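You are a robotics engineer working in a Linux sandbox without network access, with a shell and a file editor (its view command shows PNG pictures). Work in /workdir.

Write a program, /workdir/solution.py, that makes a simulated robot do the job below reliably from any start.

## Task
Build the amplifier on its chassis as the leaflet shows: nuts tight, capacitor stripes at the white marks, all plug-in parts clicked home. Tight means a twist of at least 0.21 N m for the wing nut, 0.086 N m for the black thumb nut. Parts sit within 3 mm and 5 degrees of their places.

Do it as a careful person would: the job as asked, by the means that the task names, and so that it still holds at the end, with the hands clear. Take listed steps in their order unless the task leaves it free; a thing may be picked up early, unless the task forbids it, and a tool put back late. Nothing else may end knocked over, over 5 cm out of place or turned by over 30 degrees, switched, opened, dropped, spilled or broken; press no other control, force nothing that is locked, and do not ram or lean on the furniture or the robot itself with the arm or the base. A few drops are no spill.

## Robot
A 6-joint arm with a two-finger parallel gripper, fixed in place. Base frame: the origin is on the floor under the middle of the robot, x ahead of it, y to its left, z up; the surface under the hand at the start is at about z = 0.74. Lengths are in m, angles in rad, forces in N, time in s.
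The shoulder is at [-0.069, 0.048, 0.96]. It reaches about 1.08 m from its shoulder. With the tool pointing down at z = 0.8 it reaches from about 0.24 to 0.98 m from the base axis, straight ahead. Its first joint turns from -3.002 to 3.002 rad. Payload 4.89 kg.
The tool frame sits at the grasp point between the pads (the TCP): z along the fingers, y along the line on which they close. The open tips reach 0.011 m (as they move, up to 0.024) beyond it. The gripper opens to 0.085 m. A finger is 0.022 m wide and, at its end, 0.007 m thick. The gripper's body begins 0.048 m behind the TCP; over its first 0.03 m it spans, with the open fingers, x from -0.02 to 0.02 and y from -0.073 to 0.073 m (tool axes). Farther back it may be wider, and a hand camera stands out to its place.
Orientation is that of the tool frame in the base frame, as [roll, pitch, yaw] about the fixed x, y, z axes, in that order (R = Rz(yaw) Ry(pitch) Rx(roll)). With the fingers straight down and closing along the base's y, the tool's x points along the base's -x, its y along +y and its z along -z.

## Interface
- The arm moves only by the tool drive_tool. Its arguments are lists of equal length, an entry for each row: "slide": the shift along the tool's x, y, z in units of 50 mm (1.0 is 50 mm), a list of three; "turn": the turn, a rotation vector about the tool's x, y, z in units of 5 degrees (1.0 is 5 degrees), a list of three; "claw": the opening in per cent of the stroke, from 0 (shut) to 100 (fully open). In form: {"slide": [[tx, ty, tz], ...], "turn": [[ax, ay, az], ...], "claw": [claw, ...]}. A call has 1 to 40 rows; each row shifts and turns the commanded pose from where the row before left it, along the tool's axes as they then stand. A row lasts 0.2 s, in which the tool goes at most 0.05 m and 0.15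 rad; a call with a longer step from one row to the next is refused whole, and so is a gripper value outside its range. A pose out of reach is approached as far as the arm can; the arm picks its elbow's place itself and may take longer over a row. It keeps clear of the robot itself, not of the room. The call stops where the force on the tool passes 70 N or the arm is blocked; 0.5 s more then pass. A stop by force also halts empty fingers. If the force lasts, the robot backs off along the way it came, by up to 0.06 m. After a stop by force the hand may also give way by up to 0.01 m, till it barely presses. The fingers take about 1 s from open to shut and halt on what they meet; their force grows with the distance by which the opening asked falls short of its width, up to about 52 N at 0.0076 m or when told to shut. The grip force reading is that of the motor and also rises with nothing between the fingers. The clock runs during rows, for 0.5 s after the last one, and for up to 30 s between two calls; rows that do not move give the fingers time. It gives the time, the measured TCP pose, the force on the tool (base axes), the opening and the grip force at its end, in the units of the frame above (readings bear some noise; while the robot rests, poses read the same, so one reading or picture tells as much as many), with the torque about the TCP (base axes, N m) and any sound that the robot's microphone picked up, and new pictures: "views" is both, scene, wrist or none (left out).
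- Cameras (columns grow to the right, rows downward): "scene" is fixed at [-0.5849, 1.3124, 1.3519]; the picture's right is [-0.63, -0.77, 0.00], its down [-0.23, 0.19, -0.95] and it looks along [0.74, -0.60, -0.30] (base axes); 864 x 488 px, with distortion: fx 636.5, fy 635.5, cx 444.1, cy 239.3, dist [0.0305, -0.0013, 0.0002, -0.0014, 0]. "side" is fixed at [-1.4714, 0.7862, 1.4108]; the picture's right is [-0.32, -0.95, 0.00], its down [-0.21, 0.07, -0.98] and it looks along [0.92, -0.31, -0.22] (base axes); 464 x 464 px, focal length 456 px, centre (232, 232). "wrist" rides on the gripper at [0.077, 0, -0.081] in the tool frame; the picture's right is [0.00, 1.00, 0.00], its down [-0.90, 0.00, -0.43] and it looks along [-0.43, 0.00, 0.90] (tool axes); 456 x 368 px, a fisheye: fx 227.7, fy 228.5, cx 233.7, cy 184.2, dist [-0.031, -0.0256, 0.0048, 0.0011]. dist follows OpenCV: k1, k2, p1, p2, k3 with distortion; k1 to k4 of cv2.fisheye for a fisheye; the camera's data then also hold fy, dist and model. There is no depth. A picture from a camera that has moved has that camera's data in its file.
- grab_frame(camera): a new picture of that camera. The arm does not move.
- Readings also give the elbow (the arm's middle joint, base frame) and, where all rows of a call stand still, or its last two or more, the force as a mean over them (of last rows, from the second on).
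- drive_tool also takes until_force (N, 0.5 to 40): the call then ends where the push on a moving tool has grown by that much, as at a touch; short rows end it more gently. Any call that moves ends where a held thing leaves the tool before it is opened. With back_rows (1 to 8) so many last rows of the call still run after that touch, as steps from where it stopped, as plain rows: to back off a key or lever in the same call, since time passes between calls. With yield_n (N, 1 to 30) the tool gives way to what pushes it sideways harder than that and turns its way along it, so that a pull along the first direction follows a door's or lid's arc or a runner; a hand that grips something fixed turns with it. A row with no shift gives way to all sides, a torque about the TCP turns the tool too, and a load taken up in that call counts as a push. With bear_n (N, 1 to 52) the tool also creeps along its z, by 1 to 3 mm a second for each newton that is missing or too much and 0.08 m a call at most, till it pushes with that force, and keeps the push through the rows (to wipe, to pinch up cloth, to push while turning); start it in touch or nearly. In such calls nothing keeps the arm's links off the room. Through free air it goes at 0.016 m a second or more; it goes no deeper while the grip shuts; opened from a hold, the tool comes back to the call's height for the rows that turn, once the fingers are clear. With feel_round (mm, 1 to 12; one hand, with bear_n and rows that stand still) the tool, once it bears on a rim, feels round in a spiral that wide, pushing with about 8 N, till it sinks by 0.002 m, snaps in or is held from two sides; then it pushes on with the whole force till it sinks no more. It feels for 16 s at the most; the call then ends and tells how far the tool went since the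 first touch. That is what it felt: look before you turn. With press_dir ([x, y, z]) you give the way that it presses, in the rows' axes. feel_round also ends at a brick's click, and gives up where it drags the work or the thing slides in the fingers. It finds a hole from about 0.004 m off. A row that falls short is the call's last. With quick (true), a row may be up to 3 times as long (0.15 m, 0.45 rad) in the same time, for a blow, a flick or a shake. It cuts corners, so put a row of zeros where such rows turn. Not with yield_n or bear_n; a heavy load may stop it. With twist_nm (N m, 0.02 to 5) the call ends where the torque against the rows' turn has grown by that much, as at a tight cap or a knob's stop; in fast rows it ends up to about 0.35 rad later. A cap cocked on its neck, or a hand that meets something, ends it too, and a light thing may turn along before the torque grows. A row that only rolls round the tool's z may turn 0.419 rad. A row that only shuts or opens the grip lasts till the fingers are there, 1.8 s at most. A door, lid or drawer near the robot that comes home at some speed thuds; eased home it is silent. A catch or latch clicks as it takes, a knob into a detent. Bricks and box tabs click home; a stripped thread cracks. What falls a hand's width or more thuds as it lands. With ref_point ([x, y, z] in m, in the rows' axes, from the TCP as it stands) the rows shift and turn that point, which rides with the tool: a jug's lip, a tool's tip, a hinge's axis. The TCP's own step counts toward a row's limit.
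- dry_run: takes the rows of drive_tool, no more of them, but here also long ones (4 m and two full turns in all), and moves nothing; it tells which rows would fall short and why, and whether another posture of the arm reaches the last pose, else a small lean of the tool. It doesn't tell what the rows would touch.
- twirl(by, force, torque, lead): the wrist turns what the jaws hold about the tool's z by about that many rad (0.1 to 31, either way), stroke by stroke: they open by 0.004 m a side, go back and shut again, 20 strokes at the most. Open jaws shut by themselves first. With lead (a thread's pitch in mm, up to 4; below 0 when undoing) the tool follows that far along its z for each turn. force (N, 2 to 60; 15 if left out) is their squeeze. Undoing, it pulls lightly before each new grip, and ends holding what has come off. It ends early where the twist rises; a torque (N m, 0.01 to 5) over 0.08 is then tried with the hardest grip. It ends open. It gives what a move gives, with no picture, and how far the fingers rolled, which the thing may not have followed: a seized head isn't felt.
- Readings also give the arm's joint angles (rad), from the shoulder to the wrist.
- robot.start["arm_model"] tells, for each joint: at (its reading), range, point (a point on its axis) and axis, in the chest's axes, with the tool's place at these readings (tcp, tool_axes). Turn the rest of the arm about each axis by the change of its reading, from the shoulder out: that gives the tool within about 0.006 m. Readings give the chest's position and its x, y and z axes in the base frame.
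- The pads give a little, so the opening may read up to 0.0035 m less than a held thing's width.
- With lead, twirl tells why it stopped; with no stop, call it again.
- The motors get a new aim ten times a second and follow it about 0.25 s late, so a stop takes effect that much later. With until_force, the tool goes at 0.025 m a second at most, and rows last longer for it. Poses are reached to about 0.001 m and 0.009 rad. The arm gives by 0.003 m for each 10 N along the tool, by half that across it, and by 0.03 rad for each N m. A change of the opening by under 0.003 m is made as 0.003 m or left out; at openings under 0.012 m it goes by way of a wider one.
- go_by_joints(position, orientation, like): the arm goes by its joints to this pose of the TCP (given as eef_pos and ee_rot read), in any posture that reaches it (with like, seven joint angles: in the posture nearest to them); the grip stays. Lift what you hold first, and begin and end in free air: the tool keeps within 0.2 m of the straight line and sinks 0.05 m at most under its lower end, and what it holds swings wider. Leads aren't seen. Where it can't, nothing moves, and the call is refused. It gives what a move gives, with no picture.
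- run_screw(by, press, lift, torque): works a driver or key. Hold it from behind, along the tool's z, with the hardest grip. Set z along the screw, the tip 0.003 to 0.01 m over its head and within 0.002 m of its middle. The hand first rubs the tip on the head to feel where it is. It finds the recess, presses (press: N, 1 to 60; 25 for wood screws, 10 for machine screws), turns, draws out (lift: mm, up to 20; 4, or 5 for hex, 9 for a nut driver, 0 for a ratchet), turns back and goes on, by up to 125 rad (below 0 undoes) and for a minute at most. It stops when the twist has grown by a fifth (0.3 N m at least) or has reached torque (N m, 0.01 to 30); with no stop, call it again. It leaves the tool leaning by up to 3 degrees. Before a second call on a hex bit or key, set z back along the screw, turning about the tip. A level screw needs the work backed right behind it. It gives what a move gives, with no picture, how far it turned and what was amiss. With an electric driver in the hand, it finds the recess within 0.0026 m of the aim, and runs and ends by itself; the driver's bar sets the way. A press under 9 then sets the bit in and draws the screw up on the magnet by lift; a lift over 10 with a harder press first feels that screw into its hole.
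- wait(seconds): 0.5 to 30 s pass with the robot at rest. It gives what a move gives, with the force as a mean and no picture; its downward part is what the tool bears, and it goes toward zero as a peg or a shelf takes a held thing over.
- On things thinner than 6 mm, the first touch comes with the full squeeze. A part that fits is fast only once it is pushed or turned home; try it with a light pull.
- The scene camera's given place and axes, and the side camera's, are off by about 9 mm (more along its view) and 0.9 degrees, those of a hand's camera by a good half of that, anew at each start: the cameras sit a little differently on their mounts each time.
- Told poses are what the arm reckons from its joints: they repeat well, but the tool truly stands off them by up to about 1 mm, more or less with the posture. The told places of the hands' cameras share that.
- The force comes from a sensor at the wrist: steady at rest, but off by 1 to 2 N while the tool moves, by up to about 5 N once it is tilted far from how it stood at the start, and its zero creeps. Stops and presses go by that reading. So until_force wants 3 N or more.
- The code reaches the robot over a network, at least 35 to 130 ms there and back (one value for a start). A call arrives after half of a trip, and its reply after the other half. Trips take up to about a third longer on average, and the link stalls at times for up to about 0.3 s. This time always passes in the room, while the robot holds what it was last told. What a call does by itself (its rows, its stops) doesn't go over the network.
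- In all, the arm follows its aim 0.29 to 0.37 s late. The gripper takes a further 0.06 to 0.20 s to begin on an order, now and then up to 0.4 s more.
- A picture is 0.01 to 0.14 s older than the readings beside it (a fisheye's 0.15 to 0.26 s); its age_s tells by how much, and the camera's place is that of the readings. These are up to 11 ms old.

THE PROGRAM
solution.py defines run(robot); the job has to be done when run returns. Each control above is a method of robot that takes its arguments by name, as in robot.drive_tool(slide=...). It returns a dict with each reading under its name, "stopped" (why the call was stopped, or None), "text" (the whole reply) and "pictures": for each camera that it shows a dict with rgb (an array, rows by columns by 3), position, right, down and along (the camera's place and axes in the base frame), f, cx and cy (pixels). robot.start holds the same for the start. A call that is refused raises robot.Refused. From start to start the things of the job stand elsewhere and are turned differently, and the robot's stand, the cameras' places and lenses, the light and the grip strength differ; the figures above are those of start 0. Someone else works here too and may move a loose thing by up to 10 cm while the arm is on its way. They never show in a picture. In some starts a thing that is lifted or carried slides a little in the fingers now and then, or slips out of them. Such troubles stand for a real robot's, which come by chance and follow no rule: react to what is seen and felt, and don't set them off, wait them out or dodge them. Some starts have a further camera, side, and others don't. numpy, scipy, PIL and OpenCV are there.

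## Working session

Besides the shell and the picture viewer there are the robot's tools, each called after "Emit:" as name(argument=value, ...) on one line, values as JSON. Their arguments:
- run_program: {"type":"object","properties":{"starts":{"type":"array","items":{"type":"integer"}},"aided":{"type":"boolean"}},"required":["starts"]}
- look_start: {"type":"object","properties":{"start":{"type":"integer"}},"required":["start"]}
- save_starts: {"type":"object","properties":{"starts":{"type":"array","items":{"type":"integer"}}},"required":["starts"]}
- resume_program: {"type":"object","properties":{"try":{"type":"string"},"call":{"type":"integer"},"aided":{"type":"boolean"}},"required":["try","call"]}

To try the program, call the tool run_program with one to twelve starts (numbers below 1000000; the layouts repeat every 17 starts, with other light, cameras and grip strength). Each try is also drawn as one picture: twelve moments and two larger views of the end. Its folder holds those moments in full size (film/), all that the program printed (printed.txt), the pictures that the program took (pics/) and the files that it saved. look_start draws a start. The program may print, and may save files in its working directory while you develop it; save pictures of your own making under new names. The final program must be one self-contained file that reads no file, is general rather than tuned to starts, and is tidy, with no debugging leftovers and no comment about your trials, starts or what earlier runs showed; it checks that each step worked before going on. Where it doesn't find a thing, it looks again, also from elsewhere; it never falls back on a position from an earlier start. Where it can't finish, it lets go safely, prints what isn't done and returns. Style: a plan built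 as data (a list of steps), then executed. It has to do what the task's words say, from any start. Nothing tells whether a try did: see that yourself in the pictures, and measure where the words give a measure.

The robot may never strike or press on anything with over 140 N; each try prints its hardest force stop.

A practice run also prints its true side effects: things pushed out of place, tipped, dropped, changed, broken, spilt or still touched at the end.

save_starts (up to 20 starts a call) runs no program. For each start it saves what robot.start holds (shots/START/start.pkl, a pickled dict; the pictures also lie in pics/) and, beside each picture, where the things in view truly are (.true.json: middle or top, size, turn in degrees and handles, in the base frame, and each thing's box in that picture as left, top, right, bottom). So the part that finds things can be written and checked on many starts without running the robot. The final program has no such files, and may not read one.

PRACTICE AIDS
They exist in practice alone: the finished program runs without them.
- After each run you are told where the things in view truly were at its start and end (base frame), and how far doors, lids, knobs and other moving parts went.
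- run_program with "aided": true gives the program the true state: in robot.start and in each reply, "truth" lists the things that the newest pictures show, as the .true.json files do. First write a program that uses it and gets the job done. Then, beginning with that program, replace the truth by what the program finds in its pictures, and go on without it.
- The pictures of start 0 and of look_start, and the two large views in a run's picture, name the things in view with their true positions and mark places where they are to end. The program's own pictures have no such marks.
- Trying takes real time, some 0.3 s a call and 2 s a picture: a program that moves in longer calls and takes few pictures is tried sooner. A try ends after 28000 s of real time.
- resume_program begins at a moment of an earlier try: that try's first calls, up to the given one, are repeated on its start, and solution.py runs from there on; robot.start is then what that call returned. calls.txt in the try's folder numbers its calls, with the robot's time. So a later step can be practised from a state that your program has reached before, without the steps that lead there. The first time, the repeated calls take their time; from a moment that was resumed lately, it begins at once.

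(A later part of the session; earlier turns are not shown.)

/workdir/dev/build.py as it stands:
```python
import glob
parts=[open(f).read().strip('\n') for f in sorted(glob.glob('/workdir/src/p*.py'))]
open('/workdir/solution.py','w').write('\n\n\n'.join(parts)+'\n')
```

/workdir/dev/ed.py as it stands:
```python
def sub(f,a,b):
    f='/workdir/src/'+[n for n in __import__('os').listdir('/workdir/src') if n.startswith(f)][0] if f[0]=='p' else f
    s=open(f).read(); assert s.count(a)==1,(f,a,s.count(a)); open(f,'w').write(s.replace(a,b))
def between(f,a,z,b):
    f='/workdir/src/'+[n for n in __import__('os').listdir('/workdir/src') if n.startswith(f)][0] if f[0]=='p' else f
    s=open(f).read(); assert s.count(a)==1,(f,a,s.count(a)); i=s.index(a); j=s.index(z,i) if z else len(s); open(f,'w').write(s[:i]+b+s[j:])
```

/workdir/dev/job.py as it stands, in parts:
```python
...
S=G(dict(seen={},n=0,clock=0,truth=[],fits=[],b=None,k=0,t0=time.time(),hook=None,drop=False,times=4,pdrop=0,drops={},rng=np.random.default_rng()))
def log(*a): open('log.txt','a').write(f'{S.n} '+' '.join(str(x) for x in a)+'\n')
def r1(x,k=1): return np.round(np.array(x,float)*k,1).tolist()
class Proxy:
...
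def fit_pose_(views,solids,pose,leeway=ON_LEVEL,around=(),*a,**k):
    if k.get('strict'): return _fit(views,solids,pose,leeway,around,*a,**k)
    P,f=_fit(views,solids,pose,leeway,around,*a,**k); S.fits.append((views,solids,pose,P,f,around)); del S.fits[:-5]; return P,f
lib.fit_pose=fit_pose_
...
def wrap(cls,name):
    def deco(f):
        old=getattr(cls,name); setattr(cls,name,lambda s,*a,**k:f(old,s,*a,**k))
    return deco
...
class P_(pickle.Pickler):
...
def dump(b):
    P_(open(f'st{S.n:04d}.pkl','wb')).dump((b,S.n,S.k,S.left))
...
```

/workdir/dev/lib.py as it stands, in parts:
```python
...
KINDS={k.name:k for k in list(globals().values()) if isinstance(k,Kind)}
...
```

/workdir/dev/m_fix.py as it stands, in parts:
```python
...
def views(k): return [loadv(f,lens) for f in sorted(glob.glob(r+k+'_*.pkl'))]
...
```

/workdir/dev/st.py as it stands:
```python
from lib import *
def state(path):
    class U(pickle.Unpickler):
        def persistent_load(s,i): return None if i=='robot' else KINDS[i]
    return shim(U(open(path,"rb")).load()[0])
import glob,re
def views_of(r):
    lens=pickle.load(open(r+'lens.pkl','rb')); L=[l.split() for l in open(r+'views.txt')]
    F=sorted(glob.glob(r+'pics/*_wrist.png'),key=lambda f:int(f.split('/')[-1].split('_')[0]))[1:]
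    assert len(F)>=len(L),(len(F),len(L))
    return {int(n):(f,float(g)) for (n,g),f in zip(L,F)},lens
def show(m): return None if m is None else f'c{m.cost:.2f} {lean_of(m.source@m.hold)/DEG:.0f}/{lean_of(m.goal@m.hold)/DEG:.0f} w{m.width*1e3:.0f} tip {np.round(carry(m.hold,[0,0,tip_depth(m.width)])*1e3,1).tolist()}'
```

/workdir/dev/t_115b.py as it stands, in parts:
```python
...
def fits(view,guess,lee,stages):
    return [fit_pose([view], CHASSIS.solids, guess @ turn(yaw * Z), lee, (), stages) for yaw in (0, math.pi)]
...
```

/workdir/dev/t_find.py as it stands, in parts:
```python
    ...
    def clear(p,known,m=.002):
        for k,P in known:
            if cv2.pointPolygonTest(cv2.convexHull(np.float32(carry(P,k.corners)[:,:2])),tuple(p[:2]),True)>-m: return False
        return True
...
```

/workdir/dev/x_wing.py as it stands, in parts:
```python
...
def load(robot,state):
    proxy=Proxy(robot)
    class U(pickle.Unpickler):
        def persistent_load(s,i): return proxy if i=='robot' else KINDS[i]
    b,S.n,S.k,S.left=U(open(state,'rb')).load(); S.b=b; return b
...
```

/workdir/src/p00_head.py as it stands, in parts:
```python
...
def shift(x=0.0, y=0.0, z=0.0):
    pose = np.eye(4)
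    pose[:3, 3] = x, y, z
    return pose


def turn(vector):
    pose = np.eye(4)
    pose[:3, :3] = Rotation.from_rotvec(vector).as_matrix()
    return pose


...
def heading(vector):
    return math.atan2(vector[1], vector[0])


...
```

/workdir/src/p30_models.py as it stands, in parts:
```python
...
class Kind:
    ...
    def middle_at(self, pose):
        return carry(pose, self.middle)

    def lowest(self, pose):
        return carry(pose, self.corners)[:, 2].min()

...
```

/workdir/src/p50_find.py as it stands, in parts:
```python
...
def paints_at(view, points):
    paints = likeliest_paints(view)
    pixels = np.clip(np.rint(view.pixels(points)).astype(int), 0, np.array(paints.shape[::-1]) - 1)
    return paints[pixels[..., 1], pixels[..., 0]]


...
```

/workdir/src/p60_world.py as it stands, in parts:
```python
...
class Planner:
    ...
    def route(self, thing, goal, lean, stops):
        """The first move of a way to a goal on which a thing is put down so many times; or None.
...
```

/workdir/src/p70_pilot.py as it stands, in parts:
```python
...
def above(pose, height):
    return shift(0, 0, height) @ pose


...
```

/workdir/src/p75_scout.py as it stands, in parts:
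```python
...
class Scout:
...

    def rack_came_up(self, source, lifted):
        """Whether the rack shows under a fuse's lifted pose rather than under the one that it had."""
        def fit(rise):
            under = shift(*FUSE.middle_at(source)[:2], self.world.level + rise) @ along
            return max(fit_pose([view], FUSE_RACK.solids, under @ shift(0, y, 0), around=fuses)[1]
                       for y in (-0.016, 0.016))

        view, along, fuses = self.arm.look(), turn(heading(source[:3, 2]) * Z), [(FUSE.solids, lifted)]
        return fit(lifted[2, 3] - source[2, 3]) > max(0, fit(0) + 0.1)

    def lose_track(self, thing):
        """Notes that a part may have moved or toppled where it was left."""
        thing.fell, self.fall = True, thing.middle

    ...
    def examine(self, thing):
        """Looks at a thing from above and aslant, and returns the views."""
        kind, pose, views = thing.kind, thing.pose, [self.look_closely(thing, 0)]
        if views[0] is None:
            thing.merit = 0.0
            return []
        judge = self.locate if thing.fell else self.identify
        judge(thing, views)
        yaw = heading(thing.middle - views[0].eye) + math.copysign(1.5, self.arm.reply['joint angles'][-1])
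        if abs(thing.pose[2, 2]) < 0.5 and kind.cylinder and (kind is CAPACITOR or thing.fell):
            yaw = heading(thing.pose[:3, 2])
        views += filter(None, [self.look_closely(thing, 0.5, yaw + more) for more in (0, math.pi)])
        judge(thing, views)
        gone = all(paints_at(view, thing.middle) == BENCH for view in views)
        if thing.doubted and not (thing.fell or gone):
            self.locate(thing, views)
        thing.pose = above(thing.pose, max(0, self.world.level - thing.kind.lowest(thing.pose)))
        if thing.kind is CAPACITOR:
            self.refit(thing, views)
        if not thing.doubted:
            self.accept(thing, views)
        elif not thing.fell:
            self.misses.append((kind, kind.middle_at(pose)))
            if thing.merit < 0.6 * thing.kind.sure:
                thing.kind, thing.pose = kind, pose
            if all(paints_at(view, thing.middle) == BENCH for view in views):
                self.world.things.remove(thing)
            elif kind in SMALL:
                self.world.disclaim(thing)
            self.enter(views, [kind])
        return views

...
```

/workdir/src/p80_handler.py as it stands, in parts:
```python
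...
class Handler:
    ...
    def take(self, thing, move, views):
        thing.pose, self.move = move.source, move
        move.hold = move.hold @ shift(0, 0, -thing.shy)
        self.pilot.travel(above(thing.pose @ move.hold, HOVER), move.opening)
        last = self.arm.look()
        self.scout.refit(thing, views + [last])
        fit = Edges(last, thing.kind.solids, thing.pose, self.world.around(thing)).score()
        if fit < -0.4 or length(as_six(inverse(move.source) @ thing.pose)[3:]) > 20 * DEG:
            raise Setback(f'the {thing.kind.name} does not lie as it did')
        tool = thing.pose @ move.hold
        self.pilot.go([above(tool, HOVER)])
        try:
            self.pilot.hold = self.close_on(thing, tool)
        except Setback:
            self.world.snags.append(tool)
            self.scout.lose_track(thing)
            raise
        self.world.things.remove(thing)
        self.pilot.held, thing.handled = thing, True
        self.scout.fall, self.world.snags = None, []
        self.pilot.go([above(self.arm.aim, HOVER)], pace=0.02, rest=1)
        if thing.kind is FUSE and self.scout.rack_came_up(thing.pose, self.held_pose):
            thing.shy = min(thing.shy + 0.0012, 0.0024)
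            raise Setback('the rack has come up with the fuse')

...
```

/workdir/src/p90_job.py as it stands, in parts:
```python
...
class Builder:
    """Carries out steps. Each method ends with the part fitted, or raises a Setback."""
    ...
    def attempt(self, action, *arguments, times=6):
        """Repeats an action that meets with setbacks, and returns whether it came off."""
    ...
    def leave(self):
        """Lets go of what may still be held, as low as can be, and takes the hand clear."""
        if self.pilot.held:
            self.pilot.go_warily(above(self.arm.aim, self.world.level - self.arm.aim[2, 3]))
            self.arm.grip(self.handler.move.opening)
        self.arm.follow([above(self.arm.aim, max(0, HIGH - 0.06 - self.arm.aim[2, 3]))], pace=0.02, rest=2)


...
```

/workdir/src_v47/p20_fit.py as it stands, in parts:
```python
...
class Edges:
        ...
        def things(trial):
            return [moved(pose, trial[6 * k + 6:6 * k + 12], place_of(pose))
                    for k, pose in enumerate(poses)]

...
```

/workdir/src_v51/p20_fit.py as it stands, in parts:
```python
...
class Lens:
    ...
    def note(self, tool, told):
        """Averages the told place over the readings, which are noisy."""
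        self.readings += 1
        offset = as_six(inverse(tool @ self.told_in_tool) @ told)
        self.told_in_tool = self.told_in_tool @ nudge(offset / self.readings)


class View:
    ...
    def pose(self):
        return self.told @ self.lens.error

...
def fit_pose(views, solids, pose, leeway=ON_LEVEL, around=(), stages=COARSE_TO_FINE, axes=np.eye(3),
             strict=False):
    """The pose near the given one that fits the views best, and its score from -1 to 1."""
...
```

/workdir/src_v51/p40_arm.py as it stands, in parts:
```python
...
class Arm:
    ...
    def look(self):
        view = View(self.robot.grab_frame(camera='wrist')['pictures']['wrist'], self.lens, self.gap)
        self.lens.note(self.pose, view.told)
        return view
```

View /workdir/pics/rack.png

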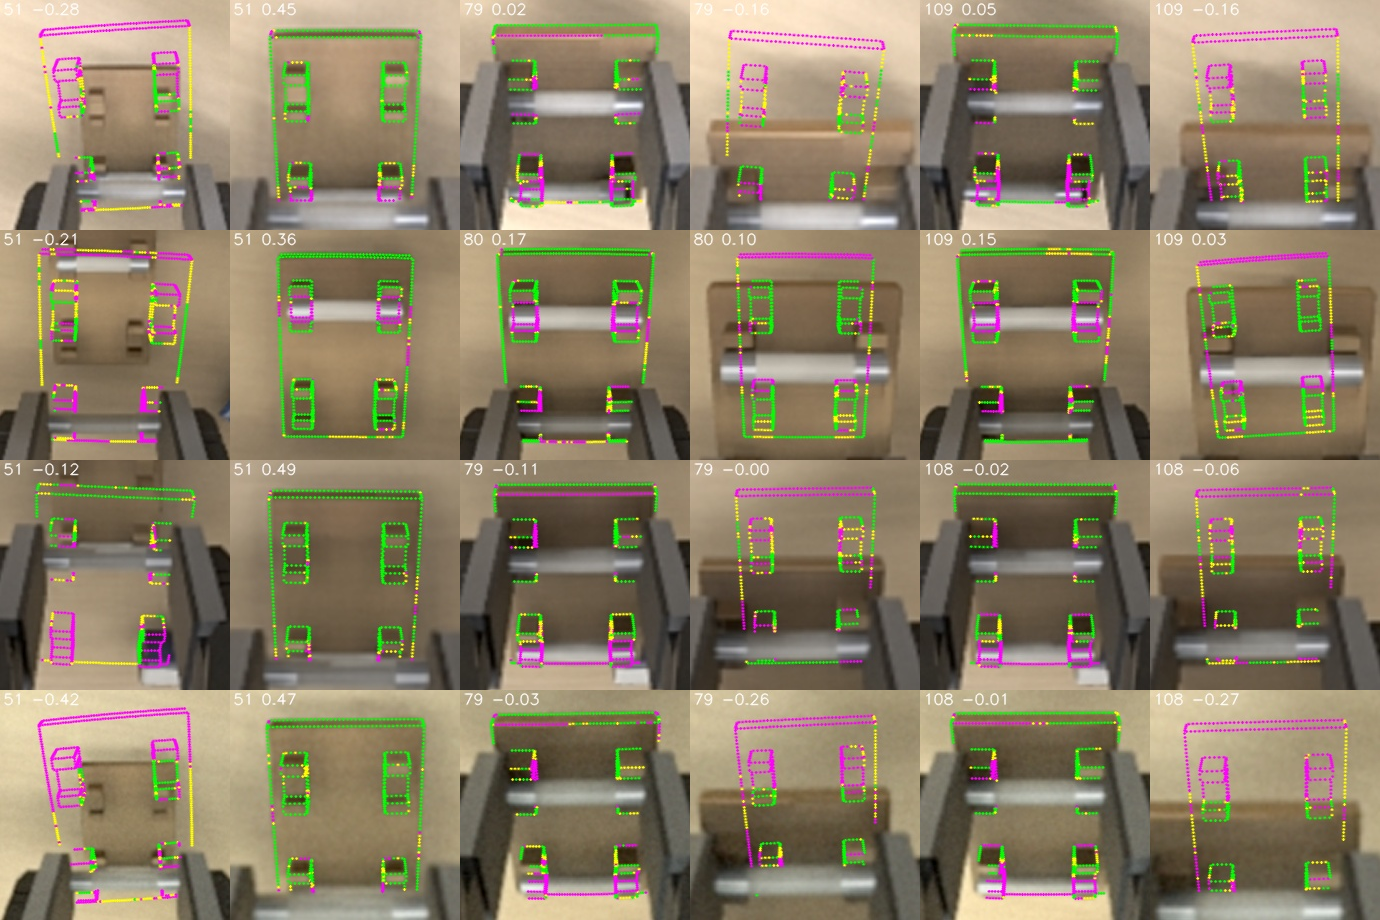

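```bash
cd /workdir/dev; python - <<'E'
from ed import *
between('p75',"    def rack_came_up","    def lose_track",'''    def rack_came_up(self, source, lifted):
        """Whether a fuse lay in its rack, and that now shows as well under the lifted fuse as on the bench."""
        def fit(rise):
            under = shift(*FUSE.middle_at(source)[:2], self.world.level + rise) @ along
            return max(fit_pose([view], FUSE_RACK.solids, under @ shift(0, y, 0), around=fuses)[1]
                       for y in (-0.016, 0.016))

        if abs(FUSE.lowest(source) - self.world.level - FUSE.rests[0]) > 0.0015:
            return False
        view, along, fuses = self.arm.look(), turn(heading(source[:3, 2]) * Z), [(FUSE.solids, lifted)]
        return fit(lifted[2, 3] - source[2, 3]) > max(-0.2, fit(0) - 0.3)

''')
sub('p80',"""        if thing.kind is FUSE and self.scout.rack_came_up(thing.pose, self.held_pose):
            thing.shy = min(thing.shy + 0.0012, 0.0024)
""","""        if thing.kind is FUSE and thing.shy < 0.002 and self.scout.rack_came_up(thing.pose, self.held_pose):
            thing.shy += 0.0011
""")
sub('p75',"""            if all(paints_at(view, thing.middle) == BENCH for view in views):
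                self.world.things.remove(thing)""","""            if bare(thing.middle):
                self.world.things.remove(thing)""")
sub('p75',"""        gone = all(paints_at(view, thing.middle) == BENCH for view in views)
        if thing.doubted and not (thing.fell or gone):
""","""        if thing.doubted and not (thing.fell or bare(thing.middle)):
""")
sub('p75','''        """Looks at a thing from above and aslant, and returns the views."""
''','''        """Looks at a thing from above and aslant, and returns the views."""
        def bare(point):
            return all(paints_at(view, point) == BENCH for view in views)

''')
E
sed -n 282,325p /workdir/src/p75*; cat > /workdir/solution.py <<'E'
import sys; sys.path.insert(0,'/workdir/dev')
import job
from job import *
@wrap(Scout,'rack_came_up')
def _(old,s,a,b):
    S.fits.clear(); r=old(s,a,b); F=S.fits[-4:]
    log('  RACK',r,'lifted',[round(f[4],2) for f in F[:2]],'resting',[round(f[4],2) for f in F[2:]],'truth',[(u['name'][-9:],r1(u['centre'][2],1e3)) for u in S.truth if 'fuse' in u['name']]); return r
def run(robot):
    S.b=b=Builder(Proxy(robot),PLAN); b.attempt(b.scout.take_stock,times=2)
    b.attempt(b.do,PLAN[4])
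    fuses=sorted([t for t in b.world.things if t.kind is FUSE],key=lambda t:-t.likeness)
    k=int(os.getcwd().split('start')[-1])
    for t,shy in zip(fuses,{124:(-.0011,.0011),118:(.0011,.0022),120:(-.0022,0),126:(.0022,.0011)}[k]): t.shy=shy
    for i in (7,8): log('done',b.attempt(b.do,PLAN[i]))
    b.leave()
E
```

```text
        if thing.kind is CAPACITOR:
            thing.pose = by_stripe(views, thing.pose)
        thing.pose, _ = fit_pose(views, thing.kind.solids, thing.pose, around=around)
        if thing.kind is CAPACITOR:
            thing.pose = by_stripe(views, thing.pose)

    def examine(self, thing):
        """Looks at a thing from above and aslant, and returns the views."""
        def bare(point):
            return all(paints_at(view, point) == BENCH for view in views)

        kind, pose, views = thing.kind, thing.pose, [self.look_closely(thing, 0)]
        if views[0] is None:
            thing.merit = 0.0
            return []
        judge = self.locate if thing.fell else self.identify
        judge(thing, views)
        yaw = heading(thing.middle - views[0].eye) + math.copysign(1.5, self.arm.reply['joint angles'][-1])
        if abs(thing.pose[2, 2]) < 0.5 and kind.cylinder and (kind is CAPACITOR or thing.fell):
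            yaw = heading(thing.pose[:3, 2])
        views += filter(None, [self.look_closely(thing, 0.5, yaw + more) for more in (0, math.pi)])
        judge(thing, views)
        if thing.doubted and not (thing.fell or bare(thing.middle)):
            self.locate(thing, views)
        thing.pose = above(thing.pose, max(0, self.world.level - thing.kind.lowest(thing.pose)))
        if thing.kind is CAPACITOR:
            self.refit(thing, views)
        if not thing.doubted:
            self.accept(thing, views)
        elif not thing.fell:
            self.misses.append((kind, kind.middle_at(pose)))
            if thing.merit < 0.6 * thing.kind.sure:
                thing.kind, thing.pose = kind, pose
            if bare(thing.middle):
                self.world.things.remove(thing)
            elif kind in SMALL:
                self.world.disclaim(thing)
            self.enter(views, [kind])
        return views

    def accept(self, thing, views):
        """Gives a thing its place, and refines the poses of its neighbours."""
        for rival in self.world.rivals(thing):
            self.world.things.remove(rival)
```

Emit:
run_program(starts=[124,118,120,126], aided=true)

```text
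start 124: the program ran to its end; ended at 444 s after 230 calls; force stops 0; side effects: none; picture: runs/064_start124/film.png
truly, at the start (base frame, m): rubber pad middle [0.268, 0.56, 0.762], turned -41.0 degrees; ring transformer middle [0.177, 0.472, 0.755], turned -150.0 degrees; clamp disc middle [0.325, 0.625, 0.762], turned -41.0 degrees; green main board middle [0.901, 0.312, 0.753], turned 123.0 degrees; wing nut middle [0.545, 0.545, 0.746], turned 64.0 degrees; black thumb nut middle [0.09, 0.598, 0.748], turned -25.0 degrees; black thumb nut middle [0.211, 0.421, 0.748], turned -135.0 degrees; yellow fuse cover middle [0.721, -0.078, 0.749], turned 110.0 degrees; blue relay middle [0.42, 0.632, 0.746], turned 101.0 degrees; striped capacitor middle [0.709, 0.118, 0.752], turned 43.0 degrees; striped capacitor middle [0.838, 0.134, 0.752], turned -49.0 degrees; red amplifier card middle [0.84, -0.038, 0.747], turned -73.0 degrees; red amplifier card middle [0.728, 0.034, 0.747], turned 87.0 degrees; blue control board middle [0.445, 0.186, 0.755], turned -40.0 degrees; grey ribbed knob middle [0.561, 0.115, 0.748], turned 44.0 degrees; grey ribbed knob middle [0.468, 0.096, 0.748], turned -168.0 degrees
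truly, at the end (base frame, m): rubber pad middle [0.268, 0.56, 0.762], turned -41.0 degrees; ring transformer middle [0.177, 0.472, 0.755], turned -150.0 degrees; clamp disc middle [0.325, 0.625, 0.762], turned -41.0 degrees; green main board middle [0.555, 0.35, 0.773], turned -45.0 degrees; wing nut middle [0.545, 0.545, 0.746], turned 64.0 degrees; black thumb nut middle [0.09, 0.598, 0.748], turned -25.0 degrees; black thumb nut middle [0.211, 0.421, 0.748], turned -135.0 degrees; white ceramic fuse middle [0.494, 0.384, 0.773], turned -45.0 degrees; white ceramic fuse middle [0.479, 0.368, 0.773], turned -45.0 degrees; yellow fuse cover middle [0.721, -0.078, 0.749], turned 110.0 degrees; blue relay middle [0.42, 0.632, 0.746], turned 101.0 degrees; striped capacitor middle [0.709, 0.118, 0.752], turned 43.0 degrees; striped capacitor middle [0.838, 0.134, 0.752], turned -49.0 degrees; red amplifier card middle [0.84, -0.038, 0.747], turned -73.0 degrees; red amplifier card middle [0.728, 0.034, 0.747], turned 87.0 degrees; blue control board middle [0.445, 0.186, 0.755], turned -40.0 degrees
92 the rack has come up with the fuse.

start 118: the program crashed; ended at 378 s after 178 calls; force stops 0; side effects: amp fuse1 is still touched; picture: runs/064_start118/film.png
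truly, at the start (base frame, m): rubber pad middle [0.464, 0.327, 0.762], turned -92.0 degrees; ring transformer middle [0.383, -0.145, 0.755], turned -94.0 degrees; clamp disc middle [0.55, 0.324, 0.762], turned -92.0 degrees; green main board middle [0.812, -0.285, 0.753], turned 175.0 degrees; wing nut middle [0.674, 0.129, 0.746], turned 108.0 degrees; black thumb nut middle [0.296, 0.348, 0.748], turned 165.0 degrees; black thumb nut middle [0.624, 0.277, 0.75], turned -118.0 degrees; white ceramic fuse middle [0.477, -0.469, 0.753], turned -83.0 degrees; white ceramic fuse middle [0.509, -0.465, 0.753], turned -83.0 degrees; yellow fuse cover middle [0.718, -0.477, 0.749], turned -133.0 degrees; blue relay middle [0.682, 0.204, 0.746], turned 138.0 degrees; striped capacitor middle [0.397, -0.306, 0.752], turned -23.0 degrees; striped capacitor middle [0.611, -0.282, 0.752], turned 16.0 degrees; red amplifier card middle [0.408, 0.017, 0.747], turned -111.0 degrees; red amplifier card middle [0.675, -0.158, 0.747], turned -6.0 degrees; blue control board middle [0.509, -0.377, 0.755], turned -26.0 degrees
truly, at the end (base frame, m): rubber pad middle [0.464, 0.327, 0.762], turned -92.0 degrees; ring transformer middle [0.383, -0.145, 0.755], turned -94.0 degrees; clamp disc middle [0.55, 0.324, 0.762], turned -92.0 degrees; green main board middle [0.54, -0.046, 0.773], turned -90.0 degrees; wing nut middle [0.674, 0.129, 0.746], turned 108.0 degrees; black thumb nut middle [0.296, 0.348, 0.748], turned 165.0 degrees; black thumb nut middle [0.624, 0.277, 0.75], turned -118.0 degrees; white ceramic fuse middle [0.55, -0.265, 0.793], turned -88.0 degrees; white ceramic fuse middle [0.521, 0.02, 0.773], turned -90.0 degrees; yellow fuse cover middle [0.718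, -0.477, 0.749], turned -133.0 degrees; blue relay middle [0.682, 0.204, 0.746], turned 138.0 degrees; striped capacitor middle [0.397, -0.306, 0.752], turned -23.0 degrees; striped capacitor middle [0.611, -0.282, 0.752], turned 16.0 degrees; red amplifier card middle [0.408, 0.017, 0.747], turned -111.0 degrees; red amplifier card middle [0.675, -0.158, 0.747], turned -6.0 degrees; blue control board middle [0.509, -0.377, 0.755], turned -26.0 degrees
152 the arm stopped: stopped in row 10: the held thing left the tool; the commanded 
Traceback (most recent call last):
  File "solution.py", line 14, in run
    for i in (7,8): log('done',b.attempt(b.do,PLAN[i]))
                               ~~~~~~~~~^^^^^^^^^^^^^^
  File "/workdir/src/p90_job.py", line 198, in attempt
    action(*arguments)
    ~~~~~~^^^^^^^^^^^^
  File "/workdir/dev/job.py", line 38, in <lambda>
    old=getattr(cls,name); setattr(cls,name,lambda s,*a,**k:f(old,s,*a,**k))
                                                            ~^^^^^^^^^^^^^^
  File "/workdir/dev/job.py", line 135, in _
    S.k+=1; S.left=PLAN.index(step); dump(s); log(f'== {step.name} clock {S.clock:.0f} real {time.time()-S.t0:.0f}'); return old(s,step)
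                                                                                                                             ~~~^^^^^^^^
  File "/workdir/src/p90_job.py", line 50, in do
    self.handler.fetch(step.kind, above(base.pose @ step.seat, step.rest * MM), step.lean)
    ~~~~~~~~~~~~~~~~~~^^^^^^^^^^^^^^^^^^^^^^^^^^^^^^^^^^^^^^^^^^^^^^^^^^^^^^^^^^^^^^^^^^^^
  File "/workdir/src/p80_handler.py", line 54, in fetch
    self.take(thing, move, views)
    ~~~~~~~~~^^^^^^^^^^^^^^^^^^^^
  File "/workdir/dev/job.py", line 38, in <lambda>
    old=getattr(cls,name); setattr(cls,name,lambda s,*a,**k:f(old,s,*a,**k))
                                                            ~^^^^^^^^^^^^^^
  File "/workdir/dev/job.py", line 73, in _
    V,so,P0,P,f,ar=S.fits[-1]; log('   hover',r1(t.kind.middle_at(P)-t.kind.middle_at(P0),1e3),f'{f:.2f} last {Edges(V[-1],so,P,ar).score():.2f} gap',s.arm.gap,'F',r1(s.arm.force))
                   ~~~~~~^^^^
IndexError: list index out of range

start 120: the program ran to its end; ended at 456 s after 233 calls; force stops 0; side effects: none; picture: runs/064_start120/film.png
truly, at the start (base frame, m): rubber pad middle [0.301, 0.594, 0.762], turned -54.0 degrees; ring transformer middle [0.352, 0.395, 0.755], turned -1.0 degrees; clamp disc middle [0.371, 0.645, 0.762], turned -54.0 degrees; green main board middle [0.985, 0.293, 0.753], turned 98.0 degrees; wing nut middle [0.439, 0.622, 0.746], turned 25.0 degrees; black thumb nut middle [0.286, 0.523, 0.748], turned -171.0 degrees; black thumb nut middle [0.188, 0.499, 0.748], turned -159.0 degrees; white ceramic fuse middle [0.726, 0.066, 0.753], turned -48.0 degrees; white ceramic fuse middle [0.75, 0.087, 0.753], turned -48.0 degrees; yellow fuse cover middle [0.556,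 0.229, 0.749], turned 11.0 degrees; blue relay middle [0.371, 0.539, 0.746], turned 98.0 degrees; striped capacitor middle [0.768, 0.152, 0.752], turned 40.0 degrees; striped capacitor middle [0.784, 0.216, 0.752], turned -96.0 degrees; red amplifier card middle [0.727, 0.266, 0.747], turned 141.0 degrees; red amplifier card middle [0.477, 0.274, 0.747], turned 97.0 degrees; blue control board middle [0.612, -0.007, 0.755], turned -30.0 degrees
truly, at the end (base frame, m): rubber pad middle [0.301, 0.594, 0.762], turned -54.0 degrees; ring transformer middle [0.352, 0.395, 0.755], turned -1.0 degrees; clamp disc middle [0.371, 0.645, 0.762], turned -54.0 degrees; green main board middle [0.59, 0.384, 0.773], turned -45.0 degrees; wing nut middle [0.439, 0.622, 0.746], turned 25.0 degrees; black thumb nut middle [0.286, 0.523, 0.748], turned -171.0 degrees; black thumb nut middle [0.188, 0.499, 0.748], turned -159.0 degrees; white ceramic fuse middle [0.514, 0.403, 0.773], turned -45.0 degrees; white ceramic fuse middle [0.53, 0.418, 0.773], turned -45.0 degrees; yellow fuse cover middle [0.556, 0.229, 0.749], turned 11.0 degrees; blue relay middle [0.371, 0.539, 0.746], turned 98.0 degrees; striped capacitor middle [0.768, 0.152, 0.752], turned 40.0 degrees; striped capacitor middle [0.784, 0.216, 0.752], turned -96.0 degrees; red amplifier card middle [0.727, 0.266, 0.747], turned 141.0 degrees; red amplifier card middle [0.477, 0.274, 0.747], turned 97.0 degrees; blue control board middle [0.612, -0.007, 0.755], turned -30.0 degrees
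91 the rack has come up with the fuse.

start 126: the program ran to its end; ended at 476 s after 245 calls; force stops 0; side effects: none; picture: runs/064_start126/film.png
truly, at the start (base frame, m): rubber pad middle [0.198, 0.728, 0.762], turned -49.0 degrees; ring transformer middle [0.23, 0.638, 0.755], turned 131.0 degrees; clamp disc middle [0.263, 0.784, 0.762], turned -49.0 degrees; green main board middle [0.832, 0.457, 0.753], turned -106.0 degrees; wing nut middle [0.372, 0.769, 0.746], turned -34.0 degrees; black thumb nut middle [0.126, 0.504, 0.748], turned -163.0 degrees; black thumb nut middle [0.101, 0.739, 0.748], turned 63.0 degrees; yellow fuse cover middle [0.894, 0.154, 0.749], turned 165.0 degrees; blue relay middle [0.319, 0.728, 0.746], turned -157.0 degrees; striped capacitor middle [0.746, 0.212, 0.752], turned 111.0 degrees; striped capacitor middle [0.69, 0.296, 0.752], turned 28.0 degrees; red amplifier card middle [0.444, 0.344, 0.747], turned -153.0 degrees; red amplifier card middle [0.378, 0.393, 0.747], turned -62.0 degrees; blue control board middle [0.497, 0.167, 0.755], turned -170.0 degrees; grey ribbed knob middle [0.399, 0.252, 0.748], turned 157.0 degrees; grey ribbed knob middle [0.64, 0.415, 0.748], turned -166.0 degrees
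truly, at the end (base frame, m): rubber pad middle [0.198, 0.728, 0.762], turned -49.0 degrees; ring transformer middle [0.23, 0.638, 0.755], turned 131.0 degrees; clamp disc middle [0.263, 0.784, 0.762], turned -49.0 degrees; green main board middle [0.485, 0.49, 0.773], turned -45.0 degrees; wing nut middle [0.372, 0.769, 0.746], turned -34.0 degrees; black thumb nut middle [0.126, 0.504, 0.748], turned -163.0 degrees; black thumb nut middle [0.101, 0.739, 0.748], turned 63.0 degrees; white ceramic fuse middle [0.424, 0.524, 0.773], turned -45.0 degrees; white ceramic fuse middle [0.409, 0.508, 0.773], turned -45.0 degrees; yellow fuse cover middle [0.894, 0.154, 0.749], turned 165.0 degrees; blue relay middle [0.319, 0.728, 0.746], turned -157.0 degrees; striped capacitor middle [0.746, 0.212, 0.752], turned 111.0 degrees; striped capacitor middle [0.69, 0.296, 0.752], turned 28.0 degrees; red amplifier card middle [0.444, 0.344, 0.747], turned -153.0 degrees; red amplifier card middle [0.378, 0.393, 0.747], turned -62.0 degrees; blue control board middle [0.497, 0.167, 0.755], turned -170.0 degrees
90 the fuse does not come up in the fingers.
```

```bash
cd /workdir; for s in 124 118 120 126; do echo "--- $s"; sed -n '/== back fuse/,$p' runs/064_start$s/log.txt | grep -vE "hover|base|lined|hold" | cut -c1-190; done
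```

```text
--- 124
72 == back fuse clock 168 real 148
82  examine fuse->fuse merit 0.83 at [485.9, 18.5, 13.1] moved [-0.2, 0.4, -0.0] z [1.0, 0.0, 0.0]  | true amic fuse d[-0.5, -0.3, 0.4] tilt 14
82  take cost -0.42 lean 0/0 w32 tip [-1.0, -0.0, 16.0]
92   RACK True lifted [0.14, -0.36] resting [-0.1, -0.47] truth [('amic fuse', 803.0), ('amic fuse', 803.0), ('use cover', 749.0)]
92 !! Setback: the rack has come up with the fuse.
103   sink -0.8:-0 -2.1:-0 -3.1:-0 -4.1:0 -4.1:0 -5.0:1 -5.0:5 F [-0.2, -1.0, 4.9]
106 == back fuse clock 236 real 206
116  examine fuse->fuse merit 0.92 at [485.7, 18.2, 13.1] moved [-0.2, 0.3, 0.0] z [1.0, -0.0, 0.0]  | true amic fuse d[0.2, -0.4, 0.4] tilt 15
116  take cost -0.42 lean 0/0 w32 tip [-1.0, 0.0, 16.0]
126   RACK False lifted [-0.42, -0.26] resting [0.44, -0.08] truth [('amic fuse', 803.0), ('amic fuse', 753.0), ('use cover', 749.0)]
139   sink 4.9:1 4.3:4 3.5:8 3.4:13 2.4:15 1.2:18 1.0:23 F [-5.2, -3.7, 22.8]
151   shove -0.1:0(4) 0.6:3(3) 0.6:6(3) 0.8:9(3) 2.2:8(2) 2.2:8(2) 2.5:10(2) 2.6:14(2) 3.6:15(2) 3.3:3(3)
154   PRESS
165   heard: snap
165   sink -0.9:0 -1.9:0 -2.9:1 -3.0:3 -3.1:5 -3.4:7 -4.7:7* F [-0.8, -1.5, 7.5]
168   pressed None
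168 done True
168 == front fuse clock 340 real 301
178  examine fuse->fuse merit 0.77 at [472.8, 48.0, 13.1] moved [-0.0, 0.2, 0.0] z [1.0, -0.0, 0.0]  | true amic fuse d[-0.2, -0.3, 0.4] tilt 15
178  take cost -0.42 lean 0/0 w32 tip [-1.0, 0.0, 16.0]
188   RACK False lifted [-0.37, -0.15] resting [0.23, 0.61] truth [('amic fuse', 803.0), ('use cover', 749.0)]
201   sink 4.8:1 4.0:3 3.1:7 3.1:12 1.8:15 0.8:15 0.5:20 F [-4.5, -2.9, 20.8]
213   shove 0.1:3(3) 0.1:5(3) 1.3:6(2) 1.8:7(3) 2.4:7(3) 2.7:10(2) 2.7:11(2) 2.9:14(2) 3.7:14(2) 3.3:2(3)
216   PRESS
226   heard: snap
226   sink -0.9:0 -1.4:1 -1.4:3 -1.5:5 -1.9:7 -3.2:7* F [-0.2, -1.6, 8.1]
229   pressed None
229 done True
--- 118
71 == back fuse clock 172 real 143
81  examine fuse->fuse merit 0.78 at [464.9, -30.8, 13.1] moved [-0.1, -0.1, 0.0] z [1.0, 0.0, 0.0]  | true amic fuse d[-1.2, 0.2, -0.2] tilt 14
81  take cost -0.42 lean 0/0 w32 tip [-1.0, -0.0, 16.0]
91   RACK False lifted [-0.52, -0.32] resting [0.08, 0.38] truth [('amic fuse', 753.0), ('amic fuse', 803.0), ('use cover', 749.0)]
102   sink 6.0:3 5.3:5 4.9:10 4.9:16 4.8:21 F [-5.1, 2.3, 21.5]
112   shove 0.2:2(3) 0.6:4(2) 1.7:4(2) 2.8:4(2) 3.0:6(2) 3.1:9(2) 3.2:12(3) 2.9:1(3)
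115   PRESS
129   heard: snap
129   sink -0.9:-0 -2.0:-1 -3.1:-1 -4.0:-1 -4.8:-1 -4.9:2 -4.9:4 -5.2:6 -6.5:7 -7.7:7* F [-1.6, 0.9, 7.6]
132   pressed None
132 done True
132 == front fuse clock 278 real 247
142  examine fuse->fuse merit 0.76 at [468.6, -63.1, 13.1] moved [-0.0, -0.1, -0.0] z [1.0, -0.0, -0.0]  | true amic fuse d[-0.8, 0.1, -0.2] tilt 15
142  take cost -0.42 lean 0/0 w32 tip [-1.0, 0.0, 16.0]
152   stop: stopped in row 10: the held thing left the tool; the command [1.0, -0.1, 0.0] 0.0261
152 !! Setback: the arm stopped: stopped in row 10: the held thing left the tool; the commanded pose is now the measured one.
153 == front fuse clock 325 real 279
163   FALL at [214.0, 10.5, 92.4] truly [([263.8, 10.1, 3.3], 57), ([-20.3, -17.3, 33.3], 20)]
169  examine fuse->fuse merit 1.13 at [264.1, 9.9, 3.1] moved [0.0, 1.4, 0.0] z [1.0, 0.0, -0.0]  | true amic fuse d[-0.2, -0.3, -0.2] tilt 57
169  take cost -0.49 lean 0/0 w32 tip [-1.0, -0.0, 16.0]
178   RACK False lifted [] resting [] truth [('amic fuse', 743.0), ('amic fuse', 773.0), ('use cover', 749.0)]
--- 120
71 == back fuse clock 159 real 138
81  examine fuse->fuse merit 0.95 at [368.3, -97.7, 13.1] moved [0.2, -0.8, -0.0] z [1.0, 0.0, -0.0]  | true amic fuse d[-0.6, 0.4, 0.8] tilt 14
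81  take cost -0.43 lean 0/0 w32 tip [-1.0, -0.0, 16.0]
91   RACK True lifted [-0.33, 0.19] resting [-0.15, 0.12] truth [('amic fuse', 803.0), ('amic fuse', 803.0), ('use cover', 749.0)]
91 !! Setback: the rack has come up with the fuse.
102   sink -1.0:-0 -1.9:0 -3.2:0 -4.2:0 -5.4:-0 -5.5:2 -5.5:3 F [0.2, 0.4, 2.8]
105 == back fuse clock 231 real 197
115  examine fuse->fuse merit 0.89 at [368.7, -97.2, 13.1] moved [0.1, 0.5, 0.0] z [1.0, -0.0, -0.0]  | true amic fuse d[0.0, 0.5, 0.8] tilt 15
115  take cost -0.43 lean 0/0 w32 tip [-1.0, 0.0, 16.0]
125   RACK False lifted [-0.46, -0.14] resting [0.19, 0.37] truth [('amic fuse', 753.0), ('amic fuse', 803.0), ('use cover', 749.0)]
138   sink 4.9:1 4.2:4 3.8:8 3.7:12 2.6:15 2.2:18 2.0:22 F [-3.9, -2.9, 21.9]
151   shove -0.1:1(3) 0.8:2(3) 0.9:4(3) 1.1:6(3) 2.5:7(3) 2.7:9(3) 2.9:11(2) 2.9:11(2) 3.0:15(2) 2.8:3(3)
154   PRESS
167   heard: snap
167   sink -0.7:0 -1.6:0 -2.7:-0 -3.2:1 -3.4:4 -3.6:7 -4.0:8 -4.1:9 -5.2:9* F [-1.0, -0.9, 9.5]
170   pressed None
170 done True
170 == front fuse clock 345 real 301
180  examine fuse->fuse merit 1.02 at [367.3, -128.5, 13.1] moved [0.0, -0.0, 0.0] z [1.0, -0.0, -0.0]  | true amic fuse d[0.4, 1.0, 0.8] tilt 15
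180  take cost -0.43 lean 0/0 w32 tip [-1.0, 0.0, 16.0]
190   RACK False lifted [-0.18, -0.16] resting [0.51, -0.14] truth [('amic fuse', 803.0), ('amic fuse', 773.0), ('use cover', 749.0)]
203   sink 5.0:1 4.2:4 3.5:7 3.4:12 1.9:14 1.6:16 1.4:21 F [-4.1, -2.8, 21.7]
214   shove 0.2:2(3) 0.4:4(3) 0.9:5(3) 1.6:6(2) 1.8:6(3) 1.9:10(3) 1.9:13(2) 2.8:15(2) 2.4:2(3)
217   PRESS
228   heard: snap
228   sink -0.9:0 -1.8:0 -2.8:0 -2.9:2 -3.2:5 -3.3:5 -4.2:5* F [-0.0, -0.7, 6.0]
232   pressed None
232 done True
--- 126
72 == back fuse clock 163 real 143
82  examine fuse->fuse merit 0.90 at [486.3, -164.3, 13.1] moved [-0.5, 0.1, -0.0] z [1.0, -0.0, 0.0]  | true amic fuse d[-0.3, 0.3, 0.5] tilt 14
82  take cost -0.43 lean 0/0 w32 tip [-1.0, 0.0, 16.0]
88   stop: stopped in row 1: the held thing left the tool; the commande [-1.2, 0.4, 3.0] 0.0252
90 !! Setback: the fuse does not come up in the fingers.
91 == back fuse clock 206 real 174
97  examine fuse->fuse merit 0.93 at [488.8, -163.9, 12.2] moved [2.0, -1.3, -0.9] z [1.0, -0.0, 0.0]  | true amic fuse d[-0.3, -0.1, -0.4] tilt 15
97  take cost 0.34 lean 1/0 w32 tip [-1.0, 0.0, 16.0]
115   sink -1.1:0 -2.0:0 -3.0:-0 -4.1:0 -5.3:-0 -5.5:2 F [-0.4, 0.1, 2.4]
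124  examine fuse->fuse merit 1.11 at [375.7, -130.6, 3.1] moved [0.1, -0.1, 0.4] z [1.0, 0.0, 0.0]  | true amic fuse d[-0.5, 0.4, 0.5] tilt 15
124  take cost -0.43 lean 0/0 w32 tip [-1.0, -0.0, 16.0]
146   sink 4.9:1 4.3:4 3.7:8 3.2:10 2.5:14 2.4:18 2.3:22 F [-5.2, -4.3, 23.1]
157   shove 0.0:2(5) 0.1:6(5) 0.3:8(5) 0.4:8(5) 2.5:7(4) 2.5:9(4) 2.6:12(5) 2.8:15(5) 2.4:3(4)
160   PRESS
175   heard: snap
175   sink -0.7:-0 -1.8:-0 -2.8:-0 -3.3:1 -3.4:5 -3.5:7 -3.5:9 -3.9:10 -4.0:11 -4.0:14 -5.9:12* F [-2.0, -2.4, 12.6]
180   pressed None
180 done True
180 == front fuse clock 364 real 309
190  examine fuse->fuse merit 0.83 at [482.9, -132.2, 13.1] moved [1.6, -0.5, 0.0] z [1.0, 0.0, 0.0]  | true amic fuse d[-0.7, -0.5, 0.5] tilt 15
190  take cost -0.43 lean 0/0 w32 tip [-1.0, -0.0, 16.0]
200   RACK False lifted [-0.54, -0.34] resting [0.07, 0.58] truth [('amic fuse', 773.0), ('amic fuse', 803.0), ('use cover', 749.0)]
212   sink 5.2:1 4.3:4 3.8:8 3.8:11 3.8:16 3.6:20 F [-5.2, -3.7, 20.8]
223   shove 0.0:3(5) 0.2:5(5) 0.4:5(5) 1.9:5(4) 2.0:6(3) 2.1:10(3) 2.2:12(3) 2.5:14(2) 2.2:4(3)
226   PRESS
240   heard: snap
240   sink -1.2:0 -2.3:-0 -3.0:-0 -4.0:-0 -4.9:0 -5.0:2 -5.1:5 -5.2:7 -6.0:8 -7.1:7* F [-1.3, -1.1, 7.9]
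244   pressed None
244 done True
```

```bash
cd /workdir/dev; python - <<'E'
from ed import *
sub('p80',"""        if thing.kind is FUSE and thing.shy < 0.002 and self.scout.rack_came_up(thing.pose, self.held_pose):
            thing.shy += 0.0011
""","""        if thing.kind is FUSE and not thing.shy and self.scout.rack_came_up(thing.pose, self.held_pose):
            thing.shy = MM
""")
sub('p75','''"""Whether a fuse lay in its rack, and that now shows as well under the lifted fuse as on the bench."""''',
'''"""Whether a fuse lay in its rack, and that now shows under the lifted fuse, not on the bench."""''')
sub('/workdir/dev/job.py',"V,so,P0,P,f,ar=S.fits[-1]; log('   hover'","V,so,P0,P,f,ar=[x for x in S.fits if x[1] is t.kind.solids][-1]; log('   hover'")
sub('/workdir/dev/job.py',"del S.fits[:-5]","del S.fits[:-9]")
E
cd /workdir; cat > solution.py <<'E'
import sys; sys.path.insert(0,'/workdir/dev')
import job
from job import *
@wrap(Handler,'choose')
def _(old,s,*a):
    r=old(s,*a); t,V,m,st=r; log('  chose stops',st,'src z',r1(m.source[2,:3],100),'goal z',r1(m.goal[2,:3],100)); P_(open(f'ch{S.n:04d}.pkl','wb')).dump((S.b,V,t,m,a)); return r
def run(robot):
    S.times=2
    def hook(b):
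        b.arm.note(robot.start); b.arm.aim=b.arm.pose; b.arm.claw=100*b.arm.gap/STROKE
    S.hook=hook
    job.run(robot,state='/workdir/runs/061_start125/st0179.pkl',upto=4)
E
cat > dev/t_ch.py <<'E'
from st import *
import job
class U(pickle.Unpickler):
    def persistent_load(s,i): return None if i=='robot' else KINDS[i]
for n in (234,262,290,318):
    b,V,t,m,(kind,goal,lean)=U(open(f'/workdir/runs/062_start125/ch{n:04d}.pkl','rb')).load(); w=b.world
    low=t.kind.lowest(t.pose)-w.level; a=show(b.planner.route(t,goal,lean,1))
    t.pose=above(t.pose,max(0,-low)); print(n,round(low*1e3,1),'roll',round(math.asin(t.pose[2,0])/DEG,1),a,'->',show(b.planner.route(t,goal,lean,1)),flush=True)
E
cd dev; python t_ch.py
```

```text
234 -1.0 roll 16.4 None -> c2.91 8/60 w32 tip [0.5, 3.5, 13.5]
262 -1.3 roll 16.6 None -> c2.09 9/60 w32 tip [0.5, 3.5, 13.5]
290 -1.1 roll 16.8 None -> c2.09 9/60 w32 tip [0.5, 3.5, 13.5]
318 -0.0 roll 16.0 c2.03 8/60 w32 tip [0.5, 3.5, 13.5] -> c2.03 8/60 w32 tip [0.5, 3.5, 13.5]
```

Emit:
resume_program(try="060_start125", call=189, aided=true)

```text
start 125: the program ran to its end; ended at 829 s after 199 calls; force stops 0; side effects: none; picture: runs/065_start125/film.png
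truly, at the start (base frame, m): rubber pad middle [0.283, 0.55, 0.762], turned -43.0 degrees; ring transformer middle [0.347, 0.223, 0.755], turned -62.0 degrees; clamp disc middle [0.342, 0.613, 0.762], turned -43.0 degrees; green main board middle [0.953, 0.202, 0.753], turned 36.0 degrees; wing nut middle [0.438, 0.542, 0.746], turned 54.0 degrees; black thumb nut middle [0.275, 0.432, 0.748], turned 148.0 degrees; black thumb nut middle [0.26, 0.63, 0.748], turned -56.0 degrees; white ceramic fuse middle [0.817, -0.05, 0.753], turned -64.0 degrees; yellow fuse cover middle [1.049, 0.034, 0.749], turned 12.0 degrees; blue relay middle [0.294, 0.365, 0.746], turned 59.0 degrees; striped capacitor middle [0.733, -0.091, 0.752], turned -112.0 degrees; striped capacitor middle [0.74, 0.06, 0.752], turned 67.0 degrees; red amplifier card middle [0.651, 0.027, 0.747], turned 54.0 degrees; red amplifier card middle [0.83, 0.062, 0.747], turned 73.0 degrees; blue control board middle [0.722, 0.202, 0.755], turned 128.0 degrees; grey ribbed knob middle [0.522, 0.102, 0.748], turned 146.0 degrees
truly, at the end (base frame, m): rubber pad middle [0.474, 0.429, 0.75], turned -92.0 degrees; ring transformer middle [0.474, 0.429, 0.767], turned -32.0 degrees; clamp disc middle [0.474, 0.43, 0.784], turned -58.0 degrees; green main board middle [0.953, 0.202, 0.753], turned 36.0 degrees; wing nut middle [0.474, 0.429, 0.794], turned -98.0 degrees; black thumb nut middle [0.275, 0.432, 0.748], turned 148.0 degrees; black thumb nut middle [0.26, 0.63, 0.748], turned -56.0 degrees; yellow fuse cover middle [1.049, 0.034, 0.749], turned 12.0 degrees; blue relay middle [0.294, 0.365, 0.746], turned 59.0 degrees; striped capacitor middle [0.733, -0.091, 0.752], turned -112.0 degrees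; striped capacitor middle [0.74, 0.06, 0.752], turned 67.0 degrees; red amplifier card middle [0.651, 0.027, 0.747], turned 54.0 degrees; red amplifier card middle [0.83, 0.062, 0.747], turned 73.0 degrees; blue control board middle [0.722, 0.202, 0.755], turned 128.0 degrees; grey ribbed knob middle [0.522, 0.102, 0.748], turned 146.0 degrees; orange ribbed knob middle [0.818, 0.249, 0.748], turned 89.0 degrees
```

```bash
cd /workdir; cut -c1-200 runs/065_start125/log.txt | grep -vE "hover|strokes" | tail -30
```

```text
179 == wing nut clock 0 real 0
189  enter 3 views wing nut [(0.55, [-251.2, -18.7, 5.9])] 0s
189  examine wing nut->wing nut merit -0.89 at [-222.2, 54.1, 6.0] moved [0.0, 0.0, 0.0] z [0.0, 1.0, 0.0] DOUBT 
195  examine wing nut->wing nut merit 0.68 at [-250.4, -18.2, 5.9] moved [0.9, -0.1, -0.0] z [0.0, 0.8, -0.6]  | true wing nut d[-0.4, 0.6, -0.1] tilt 124
195   chose stops 2 src z [0.0, 82.9, -55.9] goal z [0.0, 100.0, 0.0]
195  take cost 1.89 lean 4/30 w32 tip [0.0, -0.1, 15.9]
214   sink -1.0:0 -1.9:1 -3.1:0 -4.0:0 -5.1:0 -5.9:1 -5.9:5 F [-0.7, -3.2, 4.7]
224  examine wing nut->wing nut merit 1.06 at [-232.2, -15.6, 6.1] moved [1.5, -1.7, -0.4] z [0.3, 1.0, 0.0]  | true wing nut d[0.4, 0.6, 0.1] tilt 90
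224   chose stops 2 src z [27.6, 96.1, 0.0] goal z [-27.6, 96.1, 0.0]
224  take cost 1.61 lean 16/16 w16 tip [0.0, -2.5, 8.0]
242   sink -0.7:0 -1.8:0 -2.7:0 -3.9:-0 -4.3:2 -4.3:5 F [-0.8, 0.2, 5.6]
252  examine wing nut->wing nut merit 0.79 at [-233.7, -15.5, 6.1] moved [0.3, 0.1, -0.2] z [-0.3, 1.0, 0.0]  | true wing nut d[-0.6, 0.7, 0.1] tilt 90
252   chose stops 1 src z [-27.6, 96.1, 0.0] goal z [-0.0, 50.0, 86.6]
252  take cost 2.15 lean 8/60 w32 tip [0.5, -3.5, 13.5]
269   sink -1.0:0 -2.1:0 -3.0:0 -3.7:1 -4.0:2 F [1.4, -1.4, 0.3]
278  examine wing nut->wing nut merit 0.68 at [-231.6, -10.7, 7.9] moved [5.3, 1.5, -2.5] z [-0.0, -0.0, 1.0]  | true wing nut d[0.3, 0.7, -0.1] tilt 0
278   chose stops 0 src z [-0.0, -0.0, 100.0] goal z [0.0, -0.0, 100.0]
278  take cost -1.00 lean 0/0 w32 tip [0.0, -0.0, 6.5]
290   hold [0.4, 0.0, -0.0] [-0.0, 0.0, 0.0] 0.30 [0.7, -0.1, -0.2] [-0.0, 3.0, -0.1] 0.35 | true wing nut d[0.5, 0.2, -0.1] tilt 0
291   lined up: off [-0.1, 0.1] [0.7, -0.5, -1.4]
291   base [0.2, -0.2, -0.0] 0.53
296   sink 7.2:0 4.7:-1 4.7:3 4.7:7 F [-1.4, -2.0, 7.4]
301   span [-90.0, 90.0]
375   turned (np.float64(38.6), True) twists [0.01, 0.34] 2 gap 0.0032
```

```bash
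cd /workdir; python dev/build.py; awk 'length>110{print FILENAME": "FNR}' solution.py; python -m pyflakes solution.py 2>&1 | head; wc -l solution.py; cp -r src src_v52; cp solution.py keep/solution_v52.bak; python -c "
for s in (129,130,131,133,134,135,141,142,144,149,137,138): print(s,s%17,end=' | ')"
```

```text
python3.13: No module named pyflakes
2582 solution.py
129 10 | 130 11 | 131 12 | 133 14 | 134 15 | 135 16 | 141 5 | 142 6 | 144 8 | 149 13 | 137 1 | 138 2 | 
```

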